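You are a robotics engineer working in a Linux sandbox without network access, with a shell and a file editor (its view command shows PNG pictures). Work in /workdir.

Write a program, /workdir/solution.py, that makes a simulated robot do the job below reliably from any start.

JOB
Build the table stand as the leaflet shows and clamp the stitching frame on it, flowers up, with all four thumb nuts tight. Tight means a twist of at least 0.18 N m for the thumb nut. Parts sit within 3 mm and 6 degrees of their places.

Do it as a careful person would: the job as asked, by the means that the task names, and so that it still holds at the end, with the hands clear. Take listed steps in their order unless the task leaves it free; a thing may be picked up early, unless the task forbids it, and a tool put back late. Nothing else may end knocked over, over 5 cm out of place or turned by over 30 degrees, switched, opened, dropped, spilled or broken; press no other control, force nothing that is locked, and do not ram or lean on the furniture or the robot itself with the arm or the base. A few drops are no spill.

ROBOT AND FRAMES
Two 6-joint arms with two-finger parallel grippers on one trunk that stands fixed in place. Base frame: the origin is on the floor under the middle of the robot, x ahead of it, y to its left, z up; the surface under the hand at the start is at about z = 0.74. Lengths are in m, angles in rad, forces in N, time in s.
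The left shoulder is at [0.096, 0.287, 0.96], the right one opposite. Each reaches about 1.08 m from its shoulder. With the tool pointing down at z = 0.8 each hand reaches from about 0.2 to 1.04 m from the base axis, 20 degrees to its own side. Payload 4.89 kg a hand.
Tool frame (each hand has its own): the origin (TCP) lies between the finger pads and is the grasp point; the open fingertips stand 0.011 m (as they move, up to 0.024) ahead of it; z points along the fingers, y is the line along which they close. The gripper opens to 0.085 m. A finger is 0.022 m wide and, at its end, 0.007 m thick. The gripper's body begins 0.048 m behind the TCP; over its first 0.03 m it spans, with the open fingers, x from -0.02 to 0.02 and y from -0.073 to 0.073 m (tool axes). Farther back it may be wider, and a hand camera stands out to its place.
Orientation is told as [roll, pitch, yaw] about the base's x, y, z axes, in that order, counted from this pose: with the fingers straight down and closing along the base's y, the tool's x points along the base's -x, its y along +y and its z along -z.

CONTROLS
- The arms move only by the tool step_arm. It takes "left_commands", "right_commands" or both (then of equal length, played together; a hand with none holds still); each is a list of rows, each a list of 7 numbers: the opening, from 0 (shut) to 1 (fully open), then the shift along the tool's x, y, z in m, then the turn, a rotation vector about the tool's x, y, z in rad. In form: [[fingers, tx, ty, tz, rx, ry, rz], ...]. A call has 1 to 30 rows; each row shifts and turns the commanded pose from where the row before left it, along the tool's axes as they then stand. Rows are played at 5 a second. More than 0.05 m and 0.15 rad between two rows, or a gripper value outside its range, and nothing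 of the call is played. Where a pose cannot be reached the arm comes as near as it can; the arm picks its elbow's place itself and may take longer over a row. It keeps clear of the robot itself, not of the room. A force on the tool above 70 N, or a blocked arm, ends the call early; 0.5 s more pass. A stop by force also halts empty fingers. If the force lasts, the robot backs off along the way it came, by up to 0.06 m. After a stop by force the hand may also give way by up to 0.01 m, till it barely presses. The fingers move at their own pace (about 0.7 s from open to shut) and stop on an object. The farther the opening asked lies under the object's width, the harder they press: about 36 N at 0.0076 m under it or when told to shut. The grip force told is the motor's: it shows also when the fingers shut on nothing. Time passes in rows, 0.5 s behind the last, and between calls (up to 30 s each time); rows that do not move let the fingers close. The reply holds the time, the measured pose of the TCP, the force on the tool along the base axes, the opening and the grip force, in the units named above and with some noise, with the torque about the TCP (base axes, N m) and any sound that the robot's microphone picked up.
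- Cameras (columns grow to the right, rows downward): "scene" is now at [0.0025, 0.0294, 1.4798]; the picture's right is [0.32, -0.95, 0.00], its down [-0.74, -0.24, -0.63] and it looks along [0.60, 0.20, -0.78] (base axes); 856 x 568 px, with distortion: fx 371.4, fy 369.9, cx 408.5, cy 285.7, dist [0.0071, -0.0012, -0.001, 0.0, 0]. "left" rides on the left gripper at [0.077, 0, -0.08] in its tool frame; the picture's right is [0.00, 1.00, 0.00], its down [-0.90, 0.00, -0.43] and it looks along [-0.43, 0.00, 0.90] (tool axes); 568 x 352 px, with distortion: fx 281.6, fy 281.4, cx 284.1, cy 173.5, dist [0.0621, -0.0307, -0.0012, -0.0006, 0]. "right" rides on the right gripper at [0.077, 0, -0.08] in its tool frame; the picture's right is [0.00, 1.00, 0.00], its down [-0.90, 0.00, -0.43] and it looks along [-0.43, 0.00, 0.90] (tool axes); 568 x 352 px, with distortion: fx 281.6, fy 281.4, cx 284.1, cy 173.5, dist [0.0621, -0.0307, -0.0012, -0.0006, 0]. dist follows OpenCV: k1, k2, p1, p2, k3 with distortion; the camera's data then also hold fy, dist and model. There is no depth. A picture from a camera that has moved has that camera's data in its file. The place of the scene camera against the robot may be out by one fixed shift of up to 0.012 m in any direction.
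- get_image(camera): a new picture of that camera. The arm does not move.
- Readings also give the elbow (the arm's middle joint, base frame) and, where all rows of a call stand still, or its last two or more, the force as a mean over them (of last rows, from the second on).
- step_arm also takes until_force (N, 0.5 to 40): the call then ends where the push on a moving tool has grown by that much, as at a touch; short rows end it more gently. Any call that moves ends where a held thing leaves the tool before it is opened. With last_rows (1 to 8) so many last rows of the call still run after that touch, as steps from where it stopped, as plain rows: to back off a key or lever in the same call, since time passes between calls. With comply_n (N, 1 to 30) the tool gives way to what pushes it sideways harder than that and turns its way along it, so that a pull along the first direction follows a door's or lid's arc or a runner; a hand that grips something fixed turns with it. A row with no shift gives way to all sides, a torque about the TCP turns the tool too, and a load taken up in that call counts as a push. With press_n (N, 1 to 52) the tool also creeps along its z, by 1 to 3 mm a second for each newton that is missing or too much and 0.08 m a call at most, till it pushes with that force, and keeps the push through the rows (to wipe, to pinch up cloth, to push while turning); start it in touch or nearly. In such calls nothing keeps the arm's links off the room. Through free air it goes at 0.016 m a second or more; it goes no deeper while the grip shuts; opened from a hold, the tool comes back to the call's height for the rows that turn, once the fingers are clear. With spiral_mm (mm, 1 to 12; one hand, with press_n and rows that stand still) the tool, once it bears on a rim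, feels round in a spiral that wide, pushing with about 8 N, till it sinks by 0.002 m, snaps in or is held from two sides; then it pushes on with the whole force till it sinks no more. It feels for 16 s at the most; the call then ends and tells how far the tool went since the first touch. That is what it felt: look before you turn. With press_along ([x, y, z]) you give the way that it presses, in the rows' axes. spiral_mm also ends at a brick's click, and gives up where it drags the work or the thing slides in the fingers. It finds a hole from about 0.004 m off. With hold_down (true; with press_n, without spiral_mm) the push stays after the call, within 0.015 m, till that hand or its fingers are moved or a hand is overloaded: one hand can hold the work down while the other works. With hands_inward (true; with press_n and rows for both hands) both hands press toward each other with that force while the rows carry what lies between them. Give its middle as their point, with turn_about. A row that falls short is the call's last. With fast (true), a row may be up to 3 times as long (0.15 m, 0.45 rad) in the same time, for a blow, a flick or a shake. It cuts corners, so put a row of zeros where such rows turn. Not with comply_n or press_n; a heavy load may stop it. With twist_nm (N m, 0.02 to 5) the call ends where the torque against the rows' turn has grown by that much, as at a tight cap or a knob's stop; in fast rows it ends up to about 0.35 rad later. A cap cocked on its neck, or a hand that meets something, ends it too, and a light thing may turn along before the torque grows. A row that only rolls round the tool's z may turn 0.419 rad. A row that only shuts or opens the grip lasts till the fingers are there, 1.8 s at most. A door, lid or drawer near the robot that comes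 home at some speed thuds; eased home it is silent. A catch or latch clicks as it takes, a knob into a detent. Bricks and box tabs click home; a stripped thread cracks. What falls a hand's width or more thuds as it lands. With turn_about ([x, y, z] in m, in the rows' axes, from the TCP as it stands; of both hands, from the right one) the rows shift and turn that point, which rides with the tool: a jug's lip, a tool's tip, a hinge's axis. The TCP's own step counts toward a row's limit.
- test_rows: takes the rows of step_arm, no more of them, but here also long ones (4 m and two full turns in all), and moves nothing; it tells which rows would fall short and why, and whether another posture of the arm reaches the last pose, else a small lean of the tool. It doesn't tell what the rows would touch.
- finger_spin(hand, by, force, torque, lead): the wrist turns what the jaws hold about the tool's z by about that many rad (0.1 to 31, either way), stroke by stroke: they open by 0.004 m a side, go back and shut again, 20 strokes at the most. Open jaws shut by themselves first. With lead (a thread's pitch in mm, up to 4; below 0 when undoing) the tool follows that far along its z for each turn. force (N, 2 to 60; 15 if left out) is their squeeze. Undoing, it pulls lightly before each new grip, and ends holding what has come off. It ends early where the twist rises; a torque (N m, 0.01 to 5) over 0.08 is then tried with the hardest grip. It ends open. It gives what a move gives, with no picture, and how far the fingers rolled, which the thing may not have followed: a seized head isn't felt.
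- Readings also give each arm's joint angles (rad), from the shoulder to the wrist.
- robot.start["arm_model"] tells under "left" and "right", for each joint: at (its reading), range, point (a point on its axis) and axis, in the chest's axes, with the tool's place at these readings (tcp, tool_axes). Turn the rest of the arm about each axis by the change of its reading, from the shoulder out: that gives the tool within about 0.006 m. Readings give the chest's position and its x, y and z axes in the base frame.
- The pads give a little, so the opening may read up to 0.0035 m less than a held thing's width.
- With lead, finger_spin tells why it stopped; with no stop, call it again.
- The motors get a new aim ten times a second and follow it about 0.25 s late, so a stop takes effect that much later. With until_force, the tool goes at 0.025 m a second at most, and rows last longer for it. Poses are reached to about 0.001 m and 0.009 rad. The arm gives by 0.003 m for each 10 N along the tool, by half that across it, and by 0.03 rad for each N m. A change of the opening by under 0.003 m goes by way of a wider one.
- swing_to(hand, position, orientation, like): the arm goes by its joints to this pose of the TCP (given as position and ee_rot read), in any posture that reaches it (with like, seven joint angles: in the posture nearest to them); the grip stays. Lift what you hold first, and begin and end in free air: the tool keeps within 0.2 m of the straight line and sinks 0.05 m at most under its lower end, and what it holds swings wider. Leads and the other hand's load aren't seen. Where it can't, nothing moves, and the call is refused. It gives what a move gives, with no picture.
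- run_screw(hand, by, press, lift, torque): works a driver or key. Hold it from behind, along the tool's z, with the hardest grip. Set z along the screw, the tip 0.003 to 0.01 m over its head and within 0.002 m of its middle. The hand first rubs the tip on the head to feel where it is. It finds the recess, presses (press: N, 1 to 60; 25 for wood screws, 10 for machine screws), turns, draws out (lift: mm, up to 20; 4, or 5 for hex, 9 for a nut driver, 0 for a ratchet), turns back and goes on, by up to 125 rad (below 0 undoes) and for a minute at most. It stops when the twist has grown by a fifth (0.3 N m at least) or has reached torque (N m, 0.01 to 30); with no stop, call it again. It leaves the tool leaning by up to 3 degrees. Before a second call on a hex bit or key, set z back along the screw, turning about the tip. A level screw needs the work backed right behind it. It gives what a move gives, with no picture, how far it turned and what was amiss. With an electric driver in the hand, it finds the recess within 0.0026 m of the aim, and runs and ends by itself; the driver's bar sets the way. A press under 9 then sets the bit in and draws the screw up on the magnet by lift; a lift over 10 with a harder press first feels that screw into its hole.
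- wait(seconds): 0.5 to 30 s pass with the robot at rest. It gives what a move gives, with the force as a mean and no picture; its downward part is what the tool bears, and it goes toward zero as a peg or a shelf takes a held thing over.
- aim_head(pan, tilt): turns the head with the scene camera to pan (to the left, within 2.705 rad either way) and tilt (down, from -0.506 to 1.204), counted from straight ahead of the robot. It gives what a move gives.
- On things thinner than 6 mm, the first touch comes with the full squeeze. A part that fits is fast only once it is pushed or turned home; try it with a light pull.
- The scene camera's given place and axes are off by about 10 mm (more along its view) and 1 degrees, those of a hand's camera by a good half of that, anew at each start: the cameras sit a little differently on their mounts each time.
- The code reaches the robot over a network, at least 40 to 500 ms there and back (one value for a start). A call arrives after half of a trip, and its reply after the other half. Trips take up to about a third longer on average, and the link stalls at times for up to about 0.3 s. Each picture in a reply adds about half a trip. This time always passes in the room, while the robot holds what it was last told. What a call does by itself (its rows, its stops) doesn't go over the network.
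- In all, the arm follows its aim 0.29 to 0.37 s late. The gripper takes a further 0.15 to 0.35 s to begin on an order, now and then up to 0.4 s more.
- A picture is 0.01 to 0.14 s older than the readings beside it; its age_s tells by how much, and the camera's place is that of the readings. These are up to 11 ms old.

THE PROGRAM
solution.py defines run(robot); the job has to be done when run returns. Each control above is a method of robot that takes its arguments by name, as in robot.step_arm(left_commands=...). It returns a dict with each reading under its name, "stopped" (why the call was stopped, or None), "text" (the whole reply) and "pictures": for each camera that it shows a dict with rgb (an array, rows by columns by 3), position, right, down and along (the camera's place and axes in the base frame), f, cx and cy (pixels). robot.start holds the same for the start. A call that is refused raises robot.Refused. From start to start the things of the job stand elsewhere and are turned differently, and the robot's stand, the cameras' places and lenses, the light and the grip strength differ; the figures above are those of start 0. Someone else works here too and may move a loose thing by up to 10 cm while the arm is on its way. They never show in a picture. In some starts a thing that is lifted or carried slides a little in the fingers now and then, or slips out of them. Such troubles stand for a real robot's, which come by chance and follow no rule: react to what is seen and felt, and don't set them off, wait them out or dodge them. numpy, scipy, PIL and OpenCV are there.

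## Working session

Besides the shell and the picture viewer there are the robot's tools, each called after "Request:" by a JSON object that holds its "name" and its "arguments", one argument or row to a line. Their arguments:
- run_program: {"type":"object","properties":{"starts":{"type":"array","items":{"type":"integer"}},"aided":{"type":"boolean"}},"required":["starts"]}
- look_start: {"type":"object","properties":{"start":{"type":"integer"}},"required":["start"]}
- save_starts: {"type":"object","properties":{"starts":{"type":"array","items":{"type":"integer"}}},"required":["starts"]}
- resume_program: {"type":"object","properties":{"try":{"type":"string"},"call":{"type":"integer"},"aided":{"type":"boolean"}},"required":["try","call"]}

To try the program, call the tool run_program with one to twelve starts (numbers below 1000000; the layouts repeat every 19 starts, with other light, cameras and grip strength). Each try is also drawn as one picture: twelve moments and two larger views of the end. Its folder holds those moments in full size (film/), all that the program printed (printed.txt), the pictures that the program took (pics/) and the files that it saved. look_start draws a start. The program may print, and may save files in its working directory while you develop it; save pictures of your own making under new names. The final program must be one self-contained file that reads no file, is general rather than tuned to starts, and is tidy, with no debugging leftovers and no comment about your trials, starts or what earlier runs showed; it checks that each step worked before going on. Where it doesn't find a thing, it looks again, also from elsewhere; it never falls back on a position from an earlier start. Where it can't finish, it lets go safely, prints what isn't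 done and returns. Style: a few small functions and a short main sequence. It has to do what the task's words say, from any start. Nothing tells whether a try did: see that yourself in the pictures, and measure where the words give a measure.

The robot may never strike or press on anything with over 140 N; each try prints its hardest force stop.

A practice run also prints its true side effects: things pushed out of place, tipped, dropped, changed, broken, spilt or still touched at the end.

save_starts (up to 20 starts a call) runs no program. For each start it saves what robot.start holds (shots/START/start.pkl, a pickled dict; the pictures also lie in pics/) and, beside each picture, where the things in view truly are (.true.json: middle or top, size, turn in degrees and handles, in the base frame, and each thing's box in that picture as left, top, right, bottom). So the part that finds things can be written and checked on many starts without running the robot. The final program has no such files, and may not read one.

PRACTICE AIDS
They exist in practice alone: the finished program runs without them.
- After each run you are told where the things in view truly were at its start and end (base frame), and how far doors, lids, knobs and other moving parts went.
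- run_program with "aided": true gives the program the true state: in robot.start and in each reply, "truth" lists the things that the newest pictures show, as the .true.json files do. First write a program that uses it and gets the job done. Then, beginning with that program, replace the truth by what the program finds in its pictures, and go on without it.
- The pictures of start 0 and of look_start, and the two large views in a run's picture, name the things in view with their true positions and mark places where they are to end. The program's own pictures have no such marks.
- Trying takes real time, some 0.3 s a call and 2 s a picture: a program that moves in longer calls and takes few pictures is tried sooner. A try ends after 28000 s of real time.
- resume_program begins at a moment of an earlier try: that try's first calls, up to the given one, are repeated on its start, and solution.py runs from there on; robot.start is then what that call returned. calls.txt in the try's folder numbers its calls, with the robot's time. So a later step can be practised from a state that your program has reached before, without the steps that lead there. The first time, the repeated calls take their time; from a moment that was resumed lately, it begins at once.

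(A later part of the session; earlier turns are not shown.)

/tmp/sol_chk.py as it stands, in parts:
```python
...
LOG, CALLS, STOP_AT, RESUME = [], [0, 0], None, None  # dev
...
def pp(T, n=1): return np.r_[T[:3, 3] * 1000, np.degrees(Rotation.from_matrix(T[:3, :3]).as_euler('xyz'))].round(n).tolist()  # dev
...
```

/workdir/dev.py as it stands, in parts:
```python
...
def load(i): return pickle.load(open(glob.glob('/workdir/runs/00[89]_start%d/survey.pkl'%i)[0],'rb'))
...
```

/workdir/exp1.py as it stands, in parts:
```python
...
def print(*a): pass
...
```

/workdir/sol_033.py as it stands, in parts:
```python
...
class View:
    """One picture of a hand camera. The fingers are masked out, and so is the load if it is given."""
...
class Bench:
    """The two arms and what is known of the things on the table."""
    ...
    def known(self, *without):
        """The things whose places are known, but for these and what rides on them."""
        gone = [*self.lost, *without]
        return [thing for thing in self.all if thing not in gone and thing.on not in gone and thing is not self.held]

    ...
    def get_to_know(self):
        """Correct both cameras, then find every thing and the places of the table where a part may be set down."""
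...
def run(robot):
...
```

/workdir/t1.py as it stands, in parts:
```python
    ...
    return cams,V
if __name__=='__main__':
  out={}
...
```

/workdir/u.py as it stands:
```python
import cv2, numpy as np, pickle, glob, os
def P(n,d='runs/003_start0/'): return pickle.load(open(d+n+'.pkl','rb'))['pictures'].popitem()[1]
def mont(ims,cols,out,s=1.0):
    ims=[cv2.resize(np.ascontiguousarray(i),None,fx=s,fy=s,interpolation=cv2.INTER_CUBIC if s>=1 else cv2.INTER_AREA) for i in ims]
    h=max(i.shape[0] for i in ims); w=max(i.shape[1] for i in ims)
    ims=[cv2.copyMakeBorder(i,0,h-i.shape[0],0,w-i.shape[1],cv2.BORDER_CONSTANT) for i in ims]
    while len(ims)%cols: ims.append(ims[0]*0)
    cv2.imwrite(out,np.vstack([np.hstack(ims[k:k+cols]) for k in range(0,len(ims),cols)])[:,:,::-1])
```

```bash
cd /workdir && ls *.py | tr '\n' ' '; cat pm.py; head -c 1500 runs/033_start1019/calls.txt; ls runs/033_start1019/pics | head -70 | tr '\n' ' '; cat runs/033_start1019/pics/$(ls runs/033_start1019/pics | sed -n 7p) | head -c 1200
```

```text
a.py base.py build.py c1.py c2.py dev.py e.py e1.py e10.py e11.py e2.py e3.py e4.py e5.py e6.py e7.py e8.py e9.py ed.py exp1.py exp2.py fit0.py lint.py m1.py m2.py m3.py mods0.py ov.py p1.py pm.py rd.py sh.py sol_013.py sol_031.py sol_033.py sol_next.py solution.py st1.py st2.py st3.py t0.py t1.py t10.py t11.py t12.py t13.py t14.py t15.py t16.py t17.py t18.py t19.py t2.py t20.py t21.py t22.py t23.py t24.py t25.py t26.py t27.py t28.py t29.py t3.py t30.py t31.py t32.py t33.py t34.py t35.py t36.py t37.py t38.py t39.py t4.py t40.py t41.py t42.py t43.py t44.py t45.py t46.py t47.py t48.py t49.py t5.py t50.py t51.py t52.py t53.py t54.py t55.py t56.py t57.py t58.py t6.py t7.py t7b.py t8.py t9.py tab.py tune.py u.py vis0.py # pm.py run cols scale names...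 : montage of a run's own pictures
import sys,glob,cv2,numpy as np
run,cols,sc=sys.argv[1],int(sys.argv[2]),float(sys.argv[3]); ims=[]
for n in sys.argv[4:]:
    n,*c=n.split(':'); f=glob.glob('runs/%s/pics/%03d_*.png'%(run,int(n)))[0]; im=cv2.imread(f)
    if c: x,y,r=map(int,c[0].split(',')); im=cv2.getRectSubPix(im,(2*r,int(2*r*352/568)),(x,y))
    im=cv2.resize(im,(int(568*sc),int(352*sc)),interpolation=cv2.INTER_CUBIC); cv2.putText(im,n,(4,18),0,.6,(0,255,255),2); ims.append(im)
ims+=[np.zeros_like(ims[0])]*(-len(ims)%cols)
cv2.imwrite('v/s.png',np.vstack([np.hstack(ims[i:i+cols]) for i in range(0,len(ims),cols)]))
1 3.6 s step_arm
2 6.0 s step_arm
3 6.3 s get_image
4 8.4 s step_arm
5 8.7 s get_image
6 10.6 s step_arm
7 10.8 s get_image
8 13.6 s step_arm
9 13.8 s get_image
10 16.0 s step_arm
11 16.2 s get_image
12 18.4 s step_arm
13 18.6 s get_image
14 24.6 s step_arm
15 24.9 s get_image
16 28.7 s step_arm
17 28.9 s get_image
18 32.7 s step_arm
19 32.9 s get_image
20 36.9 s step_arm
21 37.1 s get_image
22 41.5 s step_arm
23 44.6 s step_arm
24 44.9 s get_image
25 46.8 s step_arm
26 47.1 s get_image
27 49.0 s step_arm
28 49.4 s get_image
29 52.0 s step_arm
30 52.2 s get_image
31 54.2 s step_arm
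32 54.4 s get_image
33 56.6 s step_arm
34 56.8 s get_image
35 60.6 s step_arm
36 60.8 s get_image
37 64.6 s step_arm
38 64.8 s get_image
39 68.4 s step_arm
40 68.6 s get_image
41 72.4 s step_arm
42 72.6 s get_image
43 84.8 s step_arm
44 89.2 s step_arm
45 89.4 s get_image
46 93.9 s step_arm
47 96.2 s step_arm
48 98.0 s step_arm
49 104.5 s step_arm
50 104.7 s get_image
51 106.8 s step_arm
52 108.7 s step_arm
53 110.1 s step_arm
54 112.0 s step_arm
55 113.8 s step_arm
56 114.0 s get_image
57 120.5 s step_arm
58 120.8 s get_image
59 125.2 s step_arm
60 127.2 s step_arm
61 129.1 s step_arm
62 133.1 s step_arm
63 133.3 s get_image
64 135.4 s step_arm
65 137.3 s step_arm
66 138.7 s step_arm
67 140.6 s step_arm
68 142.1 s step_arm
69 143.9 s step_arm
70 145.4 s step_arm
71 147.2 s step_arm
72 148.7 s step_arm
73 150.6 s step_arm
74 152.0 s step_arm
75 153.8 s step_arm
76 154.9 s step_arm
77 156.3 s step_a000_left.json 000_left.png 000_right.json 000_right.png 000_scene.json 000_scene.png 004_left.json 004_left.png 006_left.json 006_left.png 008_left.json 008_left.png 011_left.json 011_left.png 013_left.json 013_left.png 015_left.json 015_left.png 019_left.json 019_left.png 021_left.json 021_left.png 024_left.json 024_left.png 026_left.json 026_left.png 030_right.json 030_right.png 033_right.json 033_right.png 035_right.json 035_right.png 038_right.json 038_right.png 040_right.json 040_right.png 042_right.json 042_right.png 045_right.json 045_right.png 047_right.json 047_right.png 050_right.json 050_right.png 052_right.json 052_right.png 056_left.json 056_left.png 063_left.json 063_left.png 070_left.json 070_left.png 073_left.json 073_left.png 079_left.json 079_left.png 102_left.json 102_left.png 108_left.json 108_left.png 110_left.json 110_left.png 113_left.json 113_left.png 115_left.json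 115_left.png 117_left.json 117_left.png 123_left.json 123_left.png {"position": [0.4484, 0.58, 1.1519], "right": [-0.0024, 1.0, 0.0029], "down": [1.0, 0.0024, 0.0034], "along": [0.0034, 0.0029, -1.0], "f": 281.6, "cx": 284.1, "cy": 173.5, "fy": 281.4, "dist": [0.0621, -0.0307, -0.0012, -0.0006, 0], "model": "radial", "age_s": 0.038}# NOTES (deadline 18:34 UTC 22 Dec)
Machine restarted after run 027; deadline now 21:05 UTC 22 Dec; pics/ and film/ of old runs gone
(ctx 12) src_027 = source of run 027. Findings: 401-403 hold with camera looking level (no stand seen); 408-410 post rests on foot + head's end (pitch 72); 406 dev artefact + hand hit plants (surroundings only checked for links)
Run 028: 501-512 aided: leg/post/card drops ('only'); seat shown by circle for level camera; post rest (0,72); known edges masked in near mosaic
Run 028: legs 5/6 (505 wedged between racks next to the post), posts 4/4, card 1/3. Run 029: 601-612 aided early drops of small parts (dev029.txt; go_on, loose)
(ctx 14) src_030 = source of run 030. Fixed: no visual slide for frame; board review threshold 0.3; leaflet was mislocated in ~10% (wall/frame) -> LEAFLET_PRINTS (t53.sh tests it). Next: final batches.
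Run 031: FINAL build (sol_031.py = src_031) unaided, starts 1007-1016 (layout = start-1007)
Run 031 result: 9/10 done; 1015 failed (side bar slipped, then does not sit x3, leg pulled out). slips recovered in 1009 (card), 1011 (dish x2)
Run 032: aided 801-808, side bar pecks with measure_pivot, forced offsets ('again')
```

```bash
cd /workdir && cat src/c_vision.py
```

```text
# ---------------------------------------------------------------- seeing

COLOURS = ['clear', 'wood', 'brass', 'white', 'teal', 'red', 'table']
BIT = {colour: 1 << k for k, colour in enumerate(COLOURS)} | {'any': 1, 'hole': 1, 'flower': 32}
MOUNT = pose((0.077, 0, -0.08), (0, np.radians(-25.5), 0)) @ mm(yaw=90)


def tint_of(rgb):
    return np.log((rgb[..., ::2] + 4) / (rgb[..., 1:2] + 4))


def camera_pose(picture):
    axes = np.array([picture['right'], picture['down'], picture['along']]).T
    return pose(picture['position'], Rotation.from_matrix(axes).as_rotvec())


class Camera:
    """A hand camera: its lens, the correction found for its mount, and the table's tint in it."""

    def __init__(self, picture):
        self.fix, self.tints = np.eye(4), []
        self.K = np.array([[picture['f'], 0, picture['cx']], [0, picture['fy'], picture['cy']], [0, 0, 1]])
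        self.size = picture['rgb'].shape[1::-1]
        lens = np.array(picture['dist'], float)
        self.unbend = cv2.initUndistortRectifyMap(self.K, lens, None, self.K, self.size, cv2.CV_32FC2)[0]
        self.inside = ((self.unbend > 3) & (self.unbend < np.subtract(self.size, 4))).all(2)

    def clear_of_hand(self, width, load):
        pixels = np.stack(np.meshgrid(*(np.arange(1.5, n, 4) for n in self.size), 1), -1)
        mount = MOUNT @ self.fix
        rays = carry(mount, pixels.reshape(-1, 3) @ inv(self.K).T)
        hidden = gripper(round(width * 1000)).entries(mount[:3, 3], rays)[:, 4:].min(1) < 1
        if load:
            hidden |= load.hides(mount[:3, 3], rays)
        hidden = cv2.dilate(hidden.reshape(pixels.shape[:2]).astype(np.uint8), np.ones((3, 3)))
        return self.inside & (cv2.resize(hidden, self.size, interpolation=cv2.INTER_NEAREST) == 0)

    def learn_tint(self, view):
        """The table is the greenest of the large surfaces."""
        pixels = view.image[::4, ::4].reshape(-1, 3)
        tint = tint_of(pixels[pixels[:, 1] > 60])
        self.tints.append(np.median(tint[tint[:, 0] <= np.percentile(tint[:, 0], 15)], 0))


class View:
    """One picture of a hand camera. The fingers are masked out, and so is the load if it is given."""

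    def __init__(self, picture, camera, width, load=None):
        self.camera, self.width, self.load, self.told = camera, width, load, camera_pose(picture)
        self.tool = self.told @ inv(MOUNT)
        self.picture = picture  # dev
        rgb = picture['rgb'].astype(np.float32)
        image = cv2.remap(rgb, camera.unbend, None, cv2.INTER_CUBIC, borderMode=cv2.BORDER_REPLICATE)
        self.image = np.maximum(cv2.GaussianBlur(image, (0, 0), 0.6), 0)

    @property
    def T(self):
        return self.told @ self.camera.fix

    def labels(self):
        """One bit a pixel for each of COLOURS."""
        red, blue = np.moveaxis(tint_of(self.image) - np.median(self.camera.tints, 0).astype(np.float32), -1, 0)
        glare = self.image[..., :2].max(2) > 240
        wood = (red > 0.13) & (red < 0.85) & (blue < 0.1)
        brass = (red > -0.05) & (red < 0.6) & (blue < -0.3)
        white = (red > -0.03) & (red < 0.3) & (blue > 0.02)
        table = (abs(red) < 0.1) & (abs(blue) < 0.16)
        kinds = [True, wood | glare, brass | glare, white | glare, red < -0.15, red > 0.65, table]
        return sum(np.uint8(1 << k) * kind for k, kind in enumerate(kinds)) * self.camera.clear_of_hand(self.width, self.load)

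    def project(self, points):
        T = self.T
        local = (points - T[:3, 3]) @ (T[:3, :3] @ self.camera.K.T)
        return (local[:, :2] / np.maximum(local[:, 2:], 1e-3)).astype(np.float32)

    def labels_at(self, points, others=()):
        """The labels where these points show; 0 where they are hidden or outside the picture."""
        if not len(points):
            return np.zeros(0, np.uint8)
        labels = cv2.remap(self.labels, self.project(points)[None], None, cv2.INTER_NEAREST)[0]
        eye = self.T[:3, 3]
        for other in others:
            labels[other.hides(eye, points)] = 0
        return labels

    def in_the_way(self, thing, others):
        """Those of the other things that may hide some of this one."""
        others = [other for other in others if other is not thing]
        rays = np.array([t.middle - self.T[:3, 3] for t in [thing, *others]])
        size = np.arcsin(np.minimum(np.array([t.shape.radius for t in [thing, *others]]) / norm(rays, axis=1), 1))
        apart = np.arccos(np.clip(unit(rays) @ unit(rays[0]), -1, 1))
        return list(itertools.compress(others, (apart < size + size[0])[1:]))

    def shown(self, thing, others):
        """Indices of the thing's edge points that should show in this picture."""
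        i = thing.shape.edges_from(thing.own(self.T[:3, 3]))
        return i[self.labels_at(carry(thing.T, thing.shape.points[i]), self.in_the_way(thing, others)) > 0]

    def outlines(self, things):
        """A mask with the top bit set along the edges of these things."""
        mask = np.zeros_like(self.labels)
        for thing in things:
            i = self.shown(thing, things)
            points, half = thing.shape.points[i], 0.003 * thing.shape.tangents[i]
            ends = np.stack([self.project(carry(thing.T, points + side * half)) for side in BOTH], 1)
            cv2.polylines(mask, list(np.round(ends).astype(np.int32)), False, 128, 4)
        return mask

    def match(self, thing, i, reach):
        """For these edge points: place, pixels per metre across the edge, offset and strength of the nearest edge."""
        points, along = carry(thing.T, thing.shape.points[i]), thing.shape.tangents[i] @ thing.T[:3, :3].T
        across = unit(np.cross(points - self.T[:3, 3], along))
        pixels = self.project(points)
        step, run = self.project(points + across * 1e-3) - pixels, unit(self.project(points + along * 1e-3) - pixels)
        normal = run[:, ::-1] * np.float32([1, -1])
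        offsets = np.arange(-reach - 1, reach + 1.1, 0.5, dtype=np.float32)
        line = pixels[:, None] + offsets[:, None] * normal[:, None]
        a, b, c = (cv2.remap(self.image, line + k * run[:, None], None, cv2.INTER_LINEAR, borderMode=cv2.BORDER_REPLICATE)
                   for k in (-1, 0, 1))
        profile = (a + b + c) / 3
        slope = norm(profile[:, 2:] - profile[:, :-2], axis=2)
        before, here, after, offsets = slope[:, :-2], slope[:, 1:-1], slope[:, 2:], offsets[2:-2]
        peak = (here >= after) & (here > before) & (here > norm(a - c, axis=2)[:, 2:-2])
        k = np.arange(len(i)), np.argmax(peak * np.sqrt(here) * np.exp(-(offsets / reach) ** 2), 1)
        offset = offsets[k[1]] + 0.25 * (before[k] - after[k]) / np.minimum(before[k] - 2 * here[k] + after[k], -1e-6)
        scale = 1e3 * (step * normal).sum(1, keepdims=True)
        return points, across * scale, np.where(peak[k], offset, 0), peak[k] * np.clip((here[k] - 2) / 10, 0, 1)

    def colours_agree(self, thing, others):
        """For each inner point of the thing that shows, whether it has its colour; holes have to be dark, flowers count more."""
        points, wanted = carry(thing.T, thing.shape.inner), thing.shape.colours_from(thing.own(self.T[:3, 3]))
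        labels = self.labels_at(points, [o for o in self.in_the_way(thing, others) if o.gaps(points).min() > 0])
        agree, holes = labels & [BIT[colour] for colour in wanted] > 0, wanted == 'hole'
        if holes.any() and not holes.all():
            light = cv2.remap(self.image, self.project(points)[None], None, cv2.INTER_LINEAR)[0].sum(1)
            agree[holes] = light[holes] < 0.85 * np.median(light[~holes])
        return np.repeat(agree, (labels > 0) * np.where(wanted == 'flower', 4, 1))


FLAT = (0.02, 0.02, 0, 0, 0, 0.3)
FREE = (0.02, 0.02, 0.004, 0.1, 0.1, 0.3)
LEANING = (0.02, 0.02, 0.01, 0.15, 0.15, 0.3)
LIKELY, SURE = 0.45, 0.68


def fit(thing, views, spread=FLAT, others=(), reaches=(6, 4, 3, 2, 2), frame=None, camera=None):
    """Move the thing till its edges lie on those in the pictures; `spread` says how freely along and about
    the axes of `frame`. With a camera, its correction is found too."""
    frame = pose(thing.middle) if frame is None else frame
    spread = np.r_[spread, np.repeat([0.01, 0.02], 3) * (camera is not None)]
    start, fix, x = inv(frame) @ thing.T, camera and camera.fix, np.zeros(12)
    for n, reach in enumerate(reaches):
        if n % 3 == 0:
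            shown = [(view, i) for view in views if len(i := view.shown(thing, others))]
        if not shown:
            break
        rows = []
        for view, i in shown:
            points, across, offset, strength = view.match(thing, i, reach)
            levers = [np.c_[across @ T[:3, :3], np.cross(points - T[:3, 3], across) @ T[:3, :3]] for T in (frame, view.T)]
            rows.append(np.c_[levers[0], -levers[1], offset, strength])
        rows = np.concatenate(rows)
        J, offset, step = rows[:, :12] * spread, rows[:, 12], np.zeros(12)
        for width in (1.0, 0.6, 0.4, 0.3, 0.25):
            weight = rows[:, 13] / (1 + ((offset - J @ step) / (reach * width)) ** 2)
            step = np.linalg.solve(J.T @ (weight[:, None] * J) + np.eye(12), J.T @ (weight * offset) - x)
        x += step
        thing.move_to(frame @ pose(*np.split((x * spread)[:6], 2)) @ start)
        if camera:
            camera.fix = fix @ pose(*np.split((x * spread)[6:], 2))
    return thing


def likeness(thing, views, others=()):
    """From 0 to 1, how well the pictures show the thing there: its edges, weighed by its colours."""
    edges, colours = [], []
    for view in views:
        i = view.shown(thing, others)
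        if len(i):
            _, _, offset, strength = view.match(thing, i, 2)
            edges += list(np.minimum(2 * strength, 1) * np.exp(-(offset / 1.5) ** 2))
            colours += list(view.colours_agree(thing, others))
    return float(sum(edges) / (len(edges) + 6) * (0.2 + 0.8 * (sum(colours) + 0.5) / (len(colours) + 1)))


def best_fit(thing, starts, views, spread, others=(), frame=None, reaches=(10, 6, 4, 3, 2, 2)):
    """The likeness and the pose of the best of the fits from these starting poses."""
    fits = [fit(Thing(thing.kind, T, thing.shape), views, spread, others, reaches, frame) for T in starts]
    return best((likeness(seen, views, others), seen.T) for seen in fits)


def best_views(thing, views, others, count=5):
    """The nearest of the pictures that show much of the thing."""
    points = carry(thing.T, thing.shape.skin[::max(1, len(thing.shape.skin) // 30)]) + 0.002 * UP
    worth = [(view.labels_at(points, view.in_the_way(thing, others)) > 0).mean() / norm(view.T[:3, 3] - thing.middle)
             for view in views]
    return [views[k] for k in np.argsort(worth)[::-1][:count] if worth[k] > 0.25 * max(worth)]


class Mosaic:
    """Pictures laid over each other on level planes, to look for a shape at every place and turn.
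    Where the things that are known are given, their edges are left out, and so are faint ones like the wood's grain."""
    CELL, WAYS = 0.002, 8

    def __init__(self, views, low, high, known=()):
        self.views, self.low, self.faint, self.planes = views, np.array(low), 300 if known else 60, {}
        self.labels = {view: view.labels | view.outlines(known) for view in views}
        self.size = np.ceil((high - self.low) / self.CELL).astype(int)

    def flatten(self, view, z):
        """The window of cells that a picture shows on a plane, and there its edge directions and labels."""
        T, K = view.T, view.camera.K
        rays = np.c_[rect(*view.camera.size) + K[:2, 2], np.ones(4)] @ (T[:3, :3] @ inv(K)).T
        ends = np.clip(rays[:, :2] / np.maximum(-rays[:, 2:], 1e-3), -1.1, 1.1) * (T[2, 3] - z) + T[:2, 3]
        low, high = np.clip((np.array([ends.min(0), ends.max(0)]) - self.low) / self.CELL, 0, self.size).astype(int)
        if (high - low).min() < 3:
            return np.s_[:0, :0], 0, 0
        cells = np.c_[[0, self.CELL, 0], [self.CELL, 0, 0], [*self.low + low * self.CELL, z] - T[:3, 3]]
        rgb, labels = (cv2.warpPerspective(image, K @ T[:3, :3].T @ cells, (high - low)[::-1], flags=how | cv2.WARP_INVERSE_MAP)
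                       for image, how in ((view.image, cv2.INTER_LINEAR), (self.labels[view], cv2.INTER_NEAREST)))
        gx, gy = (cv2.Sobel(rgb, -1, *d, scale=1 / 8) for d in ((0, 1), (1, 0)))
        xx, yy, xy = (product @ np.ones(3, np.float32) for product in (gx * gx, gy * gy, gx * gy))
        edges = np.array([xx - yy, 2 * xy]) / (xx + yy + self.faint) * ((labels > 0) & (labels < 128))
        return np.s_[low[0]:high[0], low[1]:high[1]], edges, labels

    def plane(self, z):
        """Maps (0 to 255) of edges in each direction and of each colour at this height."""
        if z not in self.planes:
            turns, votes = np.zeros((2, *self.size), np.float32), np.zeros((len(COLOURS), *self.size), np.uint8)
            for view in self.views:
                window, edges, labels = self.flatten(view, z)
                turns[:, *window] += edges
                for k in range(len(COLOURS)):
                    votes[k][window] += (labels >> k) & 1
            share = 255 / (votes[0] + np.float32(0.3))
            ways, blunt = np.arange(self.WAYS, dtype=np.float32) * 2 * np.pi / self.WAYS, 0.3 * np.hypot(*turns)
            edges = [np.maximum(0, turns[0] * np.cos(a) + turns[1] * np.sin(a) - blunt) / 0.7 for a in ways]
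            self.planes[z] = {name: (share * m).astype(np.uint8) for name, m in [*enumerate(edges), *zip(COLOURS, votes)]}
        return self.planes[z]

    def right_edge(self):
        """The y at which the table ends."""
        return self.low[1] + self.CELL * np.argmax((self.plane(TABLE)['table'] > 80).sum(0) > 50)

    def bare_spots(self):
        """The middles of the widest bare places of the table."""
        room, spots = cv2.distanceTransform((self.plane(TABLE)['table'] > 80).astype(np.uint8), cv2.DIST_L2, 5) * self.CELL, []
        while room.max() > 0.03:
            peak = np.unravel_index(room.argmax(), room.shape)
            spots.append(self.low + np.multiply(peak, self.CELL))
            cv2.circle(room, (int(peak[1]), int(peak[0])), 45, 0, -1)
        return spots

    def can_lie(self, thing, others):
        """Whether the thing is clear of the others, and borne by one of them or by this table rather than the next one."""
        low, high = np.maximum((np.array([thing.low[:2] - 0.04, thing.high[:2] + 0.04]) - self.low) / self.CELL, 0).astype(int)
        table = self.plane(TABLE)['table'][low[0]:high[0], low[1]:high[1]] > 80
        under = thing.skin[thing.skin[:, 2] < thing.low[2] + 0.012] - 0.006 * UP
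        borne = thing.low[2] < TABLE + 0.012 and table.sum() > 50 or any(other.gap_from(under, 0.01) < 0.003 for other in others)
        return borne and thing.low[2] > TABLE - 0.008 and not any(thing.overlaps(other) for other in others)

    def guesses(self, shape, rest, others=(), turns=2 * np.pi, slack=0):
        """Poses of the shape, resting as given and clear of the other things, the likeliest first."""
        above = Thing('', rest, shape).own(rest[:3, 3] + (1e-4, 2e-4, 50))
        i = shape.edges_from(above)
        i, colours = i[np.unique(np.linspace(0, len(i) - 1, 90).astype(int))], shape.colours_from(above)
        inner = np.isin(colours, COLOURS)
        points, along = carry(rest, np.r_[shape.points[i], shape.inner[inner]]), shape.tangents[i] @ rest[:3, :3].T
        heights, reach = np.round(points[:, 2] / 0.006) * 0.006, norm(points[:, :2], axis=1).max()
        stride = 1 + (reach > 0.06)
        cell, top = stride * self.CELL, np.zeros(self.size // stride, np.float32)
        pad, turn = int(reach / cell) + 2, np.zeros_like(top)

        @functools.lru_cache(None)
        def layer(z, name):
            grown = cv2.dilate(self.plane(z)[name], np.ones((2 * (stride + slack) - 1,) * 2))
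            return np.pad(grown[::stride, ::stride], pad).astype(np.uint16)

        def mean(cells, heights, names):
            total = np.zeros(top.shape, np.uint16)
            for (x, y), z, name in zip(cells, heights, names):
                total += layer(z, name)[x:x + top.shape[0], y:y + top.shape[1]]
            return total * np.float32(1 / 255 / max(len(names), 1))

        for yaw in np.arange(0, turns, 1.5 * cell / reach):
            cells = np.round(carry(pose(turn=UP * yaw), points)[:, :2] / cell).astype(int) + pad
            ways = np.round((np.arctan2(along[:, 1], along[:, 0]) + yaw + np.pi / 2) * self.WAYS / np.pi).astype(int) % self.WAYS
            score = mean(cells, heights, ways)
            for colour in set(colours[inner]):
                k = len(i) + np.flatnonzero(colours[inner] == colour)
                score *= 0.1 + np.minimum(1.6 * mean(cells[k], heights[k], [colour] * len(k)), 1)
            turn[score > top] = yaw
            top = np.maximum(top, score)
        peaks = np.argwhere((top == cv2.dilate(top, np.ones((7, 7)))) & (top > 0.03))
        peaks = peaks[np.argsort(-top[*peaks.T])[:300]]
        things = (Thing('', pose((*self.low + peak * cell, 0), UP * turn[*peak]) @ rest, shape) for peak in peaks)
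        return (thing.T for thing in things if self.can_lie(thing, others))

    def search(self, model, outline, rests, others, count, least, leaning=False):
        """Fits of the model to the pictures, with their likeness, till `count` good ones are among them.
        The outline of an upturned dish fits an upright one too, so it counts for less."""
        spins = [model.kind in ROUND and lean_of(rest) < 0.1 for rest in rests]
        guesses = [self.guesses(outline, rest, others, 1e-3 if spin else 2 * np.pi) for rest, spin in zip(rests, spins)]
        spread, reaches = LEANING if leaning else FLAT, (12, 8, 6, 4, 3, 2)[1 if leaning else 3 * (outline is model.shape):]
        found = []
        for rank in range(2 + 250 // len(rests) if leaning else count + 2 + (count + 20) // len(rests)):
            for T, spin in zip((next(guess, None) for guess in guesses), spins):
                if T is not None:
                    middle = pose(Thing('', T, outline).middle)
                    views = best_views(Thing('', T, model.shape), self.views, others, 5 - leaning)
                    for half_turn in (0, np.pi)[:2 - spin]:
                        thing = Thing(model.kind, middle @ pose(turn=UP * half_turn) @ inv(middle) @ T, model.shape)
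                        fit(thing, views, spread, others, reaches)
                        doubt = 0.06 * leaning + 0.2 * (thing.kind == 'dish' and thing.T[2, 2] < -0.5)
                        if not leaning or self.can_lie(thing, others):
                            found.append((likeness(thing, views, others) / (1 + doubt), thing))
            if rank > count - 2 * leaning and len(distinct(found, min(least + 0.12, SURE))) >= count:
                break
        log('  search', model.kind, len(rests), rank, [(round(s, 2), pp(t.T, 0)) for s, t in distinct(found, 0.3)[:count + 1]])
        return found


def distinct(found, least):
    """Of fits with their likeness, the good ones that do not overlap a better one, the best first."""
    kept = []
    for score, thing in sorted(found, key=lambda pair: -pair[0]):
        if score > least and not any(thing.overlaps(other) for _, other in kept):
            kept.append((score, thing))
    return kept
```

```bash
cd /workdir && cat dev.py; echo ------; cat t7.py; echo -----; cat t18.py | head -50; python pm.py 033_start1019 3 0.75 4 6 8 11 13 15
```

```text
import glob,pickle,json,time,sys,os
for f in sorted(glob.glob('/workdir/src/[a-%s]_*.py'%os.environ.get('UPTO','z'))): exec(compile(open(f).read(),f,'exec'))
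from u import mont
np.set_printoptions(precision=2,suppress=True,linewidth=200)
def load(i): return pickle.load(open(glob.glob('/workdir/runs/00[89]_start%d/survey.pkl'%i)[0],'rb'))
def truth(i):
    out={}
    for f in glob.glob('/workdir/shots/%d/pics/*.true.json'%i):
        for t in json.load(open(f))['things']: out[t['name'],tuple(t['centre'])]=t
    return list(out.values())
def draw(v,things,others=()):
    im=cv2.resize(np.clip(v.image,0,255).astype('uint8'),None,fx=2,fy=2,interpolation=cv2.INTER_CUBIC)
    for t in things:
        X=carry(t.T,t.shape.points[v.shown(t,[o for o in others if o is not t])])
        for p in v.project(X)*2+.5: cv2.circle(im,(int(round(p[0])),int(round(p[1]))),1,(255,0,255),-1)
    return im
def crop(v,t,others=(),size=280,pad=12):
    im=draw(v,[t],others); uv=v.project(carry(t.T,t.shape.corners))*2; c=(uv.min(0)+uv.max(0))/2; r=min(np.ptp(uv,axis=0).max()/2+pad*2,600)
    return cv2.warpAffine(im,np.array([[size/2/r,0,size/2-c[0]*size/2/r],[0,size/2/r,size/2-c[1]*size/2/r]]),(size,size),flags=cv2.INTER_LINEAR)
------
# offline: replay saved survey pictures through Bench, then plan everything
import dev
from dev import *
class R: pass
dev.LOG.append(open('v/t7_%s.txt'%sys.argv[1],'w'))
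for i in map(int,sys.argv[1:]):
    o,s=load(i); r=R(); r.start=s; b=Bench(r); t0=time.time()
    pics=lambda arm,tag:[View(p,arm.camera,.085) for t,side,p,_ in o if t==tag and side==arm.side]
    b.survey=lambda arm:pics(arm,'survey'); b.circle=lambda arm,p:pics(arm,'calib'); log('START',i)
    b.get_to_know(); line=['lost',str([t.kind for t in b.lost]),'spots',str(len(b.spots)),'t%d'%(time.time()-t0)]; t0=time.time()
    pickle.dump(([(t.T, t.on and b.all.index(t.on), t in b.lost) for t in b.all], b.spots, [(a.aim, a.opening, a.parked, a.camera.fix, a.camera.tints) for a in b.arms], 0), open('v/bench%d.pkl'%i,'wb'))
    NAME={'frame':'stitching frame','dish':'needle dish','leg':'stand leg','card':'stitch chart card'}
    for t in b.known():
        c=[q for q in truth(i) if q['name']==NAME.get(t.kind,t.kind)]
        if c and (e:=min(norm((t.middle-q['centre'])[:2]) for q in c))>.003: line.append('%s off %d'%(t.kind,e*1000))
    print(i,*line,flush=True)
-----
# smoke test: kinematic mock robot, pictures replayed at random (scores forced)
from t5 import *
import dev
dev.LOG.append(open('v/mock.txt','w')); dev.dev_save=lambda *a:0; dev.dev_fit=lambda *a:0; dev.dev_view=lambda *a:0; dev.dev_restore=lambda b:True
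i=int(sys.argv[1]); b=fresh(i); o,s=load(i); rng=np.random.default_rng(0)
class Mock:
    Refused=KeyError; n=0
    def __init__(m): m.T={a.side:a.tool.copy() for a in b.arms}; m.w={'left':.085,'right':.085}
    def rep(m,stopped=None):
        r={'stopped':stopped,'time_s':0,'text':''}
        for a in b.arms:
            T=m.T[a.side]; r.update({a.side+'_position':T[:3,3]+a.bias,a.side+'_ee_rot':Rotation.from_matrix((T@inv(DOWN))[:3,:3]).as_euler('xyz'),a.side+'_force':[0,0,rng.choice([0,6.])],a.side+'_ft_torque':[0,0,0.],a.side+'_gripper_width':m.w[a.side]})
        return r
    def step_arm(m,**k):
        side='left' if 'left_commands' in k else 'right'
        for r in k[side+'_commands']:
            assert norm(r[1:4])<.05 and norm(r[4:])<.15 and 0<=r[0]<=1,r
            m.T[side]=m.T[side]@pose(r[1:4],r[4:]); m.w[side]=max(r[0]*.085,0 if r[0] else G[0])
        return m.rep()
    def wait(m,**k): return m.rep()
    def finger_spin(m,hand,**k): m.n+=1; m.w[hand]=.038; return m.rep('torque asked for' if m.n%3==0 else None)
    def get_image(m,camera):
        p=dict(next(p for t,side,p,_ in o if side==camera)); C=m.T[camera]@MOUNT
        p.update(position=C[:3,3],right=C[:3,0],down=C[:3,1],along=C[:3,2]); return {'pictures':{camera:p}}
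m=Mock(); G=[0]
for a in b.arms: a.robot=m
g0=dev.grip
def g(part,move): G[0]=move.width; g0(part,move)
dev.grip=g
l0=dev.likeness; dev.likeness=lambda *a:(l0(*a),.1 if rng.random()<float(sys.argv[2]) else .8)[1]
f0=dev.fit
def f(t,*a,**k): T=t.T; f0(t,*a,**k); t.move_to(T); return t
dev.fit=f
dev.dev_truth=lambda b:0; dev.DEV['nudge']=['leg','toe clamp']; dev.twist=lambda *a:True; dev.Bench.look_again=lambda s:[s.found(t,t.T) for t in s.lost[:]]
left=[kind for kind,places in STEPS for _ in places]; t0=time.time()
try: build(b,left); left=inspect(b)
except Setback as e: print('stop',e)
withdraw(b); print(left,time.time()-t0)
```

View /workdir/v/s.png

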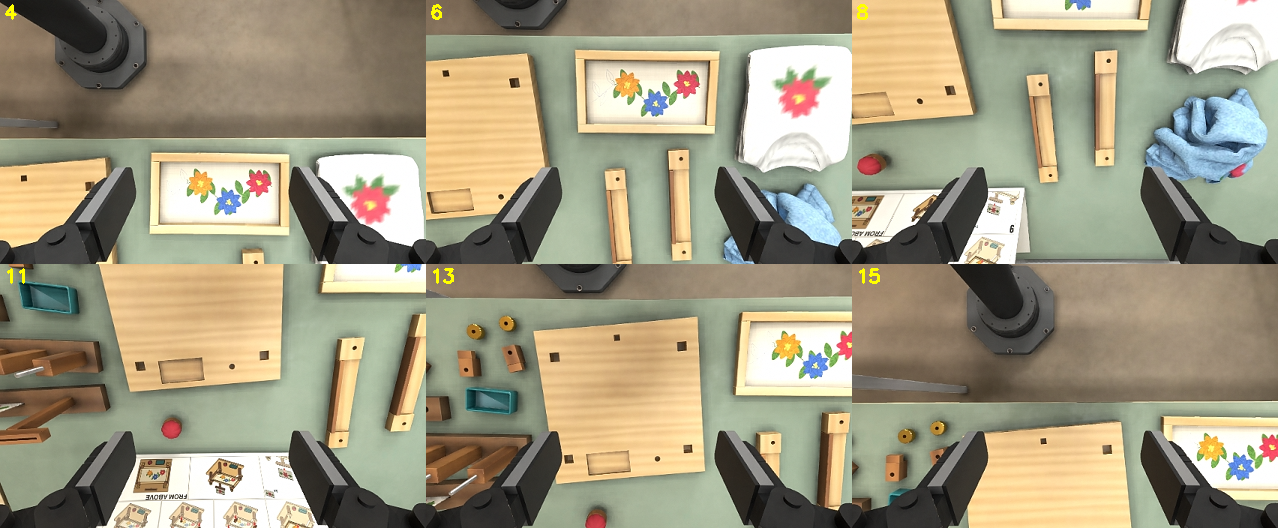

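Request:
{"name": "save_starts", "arguments": {
  "starts": [1019]
}}

```text
shots/1019: start.pkl, pics/000_scene.true.json, pics/000_right.true.json, pics/000_left.true.json
```

```bash
cd /workdir && export OMP_NUM_THREADS=1 OPENBLAS_NUM_THREADS=1 && cat > t59.py <<'EOF'
# replay the first pictures of a final-build run through Bench: t59.py RUN_startS
import dev
from dev import *
class R: pass
def pictures(run):
    out=[]
    for f in sorted(glob.glob('runs/%s/pics/*.json'%run)):
        n,side=os.path.basename(f)[:-5].split('_')[:2]
        if int(n) and side in('left','right'): out.append((int(n),side,f))
    return sorted(out)
def pic(f):
    p=json.load(open(f)); p['rgb']=cv2.imread(f[:-5]+'.png')[...,::-1].copy(); return p
def replay(run,start=None):
    ps=pictures(run); r=R(); r.start=pickle.load(open('shots/%s/start.pkl'%(start or run.split('start')[1]),'rb')); b=Bench(r)
    it=iter(ps)
    take=lambda arm,n:[View(pic(next(it)[2]),arm.camera,.085) for _ in range(n)]
    b.survey=lambda arm:take(arm,6); b.circle=lambda arm,p:take(arm,4); b.look_again=lambda:print('look again',[t.kind for t in b.lost])
    b.get_to_know(); return b,ps
if __name__=='__main__':
    dev.LOG.append(sys.stdout)
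    b,ps=replay(sys.argv[1])
    for t in b.known(): print(t.kind,pp(t.T),t.middle.round(3))
    print('lost',[t.kind for t in b.lost])
    pickle.dump(([(t.T, t.on and b.all.index(t.on), t in b.lost) for t in b.all], b.spots, [(a.aim, a.opening, a.parked, a.camera.fix, a.camera.tints) for a in b.arms], 0, b.arm.surroundings[0].T), open('v/bench%s.pkl'%sys.argv[1].split('start')[1],'wb'))
EOF
sleep 5; ls shots/1019; time python t59.py 033_start1019
```

```text
pics
start.pkl
  board [(0.9, [662.6, 254.6, 740.0, 0.0, 0.0, 94.7]), (0.32, [678.7, 197.4, 740.0, 0.0, 0.0, 4.8]), (0.26, [662.9, 150.5, 740.0, 0.0, 0.0, 3.9]), (0.13, [626.5, 75.0, 740.0, 0.0, 0.0, 90.2])]
  calibrated left [657.3, 251.7, 738.2, 0.0, 0.0, 94.8] 0.94 [1.2, 3.8, -0.9, 0.6, -0.1, 0.2]
  calibrated right [657.3, 252.4, 738.2, 0.0, 0.0, 94.8] 0.86 [-7.5, 3.1, 2.3, -0.5, -0.3, -0.2]
  search leaflet 1 2 [(0.73, [1103.0, 281.0, 738.0, 0.0, 0.0, -89.0])]
  search leg rack 1 5 [(0.81, [745.0, -61.0, 738.0, 0.0, 0.0, 88.0])]
  search post rack 1 2 [(0.84, [837.0, -63.0, 738.0, 0.0, 0.0, -87.0])]
  search frame 1 2 [(0.86, [568.0, 594.0, 738.0, 0.0, 0.0, -91.0])]
  search side bar 1 3 [(0.89, [791.0, 661.0, 738.0, 0.0, 0.0, -87.0]), (0.87, [831.0, 539.0, 738.0, 0.0, 0.0, -86.0])]
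  search dish 1 2 [(np.float64(0.76), [649.0, 7.0, 738.0, 0.0, 0.0, -96.0])]
  search pincushion 6 2 [(0.91, [892.0, 195.0, 738.0, 0.0, 0.0, -1.0]), (0.31, [681.0, 790.0, 783.0, 180.0, 0.0, 0.0])]
  search holder 1 2 [(0.85, [665.0, -110.0, 738.0, 0.0, 0.0, 90.0]), (0.3, [531.0, 675.0, 738.0, 0.0, 0.0, -92.0])]
  search toe clamp 1 5 [(0.79, [650.0, -186.0, 738.0, 0.0, 0.0, 176.0]), (0.76, [573.0, 54.0, 738.0, 0.0, 0.0, 104.0]), (0.76, [595.0, -129.0, 738.0, 0.0, 0.0, 49.0]), (0.76, [582.0, -28.0, 738.0, 0.0, 0.0, -91.0])]
  search thumb nut 1 5 [(0.82, [535.0, -131.0, 738.0, 0.0, 0.0, -17.0]), (0.8, [551.0, -196.0, 738.0, 0.0, 0.0, 8.0]), (0.8, [511.0, 46.0, 738.0, 0.0, 0.0, -12.0]), (0.76, [525.0, -10.0, 738.0, 0.0, 0.0, -7.0])]
board [657.3, 251.7, 738.2, 0.0, 0.0, 94.8] [0.66 0.25 0.75]
leaflet [1103.4, 281.2, 738.2, 0.0, 0.0, -89.4] [1.06 0.28 0.87]
leg rack [745.2, -60.6, 738.2, 0.0, 0.0, 88.4] [ 0.74 -0.06  0.75]
leg [742.5, -160.3, 743.2, 0.0, 0.0, 88.4] [ 0.74 -0.16  0.82]
leg [744.3, -93.8, 743.2, 0.0, 0.0, 88.4] [ 0.74 -0.09  0.82]
leg [746.1, -27.3, 743.2, 0.0, 0.0, 88.4] [ 0.75 -0.03  0.82]
leg [747.9, 39.2, 743.2, 0.0, 0.0, 88.4] [0.75 0.04 0.82]
post rack [836.7, -62.6, 738.2, 0.0, 0.0, -86.9] [ 0.84 -0.06  0.75]
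chart post [833.1, 2.6, 743.2, 0.0, 0.0, -86.9] [0.83 0.   0.82]
card [840.5, -132.2, 746.2, 0.0, 0.0, -86.9] [ 0.84 -0.13  0.78]
frame [568.4, 593.9, 738.2, 0.0, 0.0, -90.7] [0.57 0.59 0.74]
side bar [790.7, 660.6, 738.2, 0.0, 0.0, -87.3] [0.79 0.66 0.75]
side bar [830.9, 539.1, 738.2, 0.0, 0.0, -86.2] [0.83 0.54 0.75]
dish [649.5, 6.8, 738.2, 0.0, 0.0, -96.3] [0.65 0.01 0.75]
pincushion [892.2, 195.2, 738.2, 0.0, 0.0, -1.5] [0.89 0.2  0.76]
holder [664.6, -109.6, 738.2, 0.0, 0.0, 89.7] [ 0.67 -0.11  0.75]
toe clamp [649.6, -186.1, 738.2, 0.0, 0.0, 176.1] [ 0.65 -0.19  0.75]
toe clamp [573.1, 53.6, 738.2, 0.0, 0.0, 103.8] [0.57 0.05 0.75]
toe clamp [594.7, -128.9, 738.2, 0.0, 0.0, 48.6] [ 0.59 -0.13  0.75]
toe clamp [582.3, -27.8, 738.2, 0.0, 0.0, -91.4] [ 0.58 -0.03  0.75]
thumb nut [534.8, -131.3, 738.2, 0.0, 0.0, -16.7] [ 0.54 -0.13  0.75]
thumb nut [550.6, -195.9, 738.2, 0.0, 0.0, 7.7] [ 0.55 -0.2   0.75]
thumb nut [511.1, 46.3, 738.2, 0.0, 0.0, -11.7] [0.51 0.05 0.75]
thumb nut [525.4, -10.3, 738.2, 0.0, 0.0, -7.4] [ 0.53 -0.01  0.75]
lost []
real	0m8.073s
user	0m7.366s
sys	0m0.365s
```

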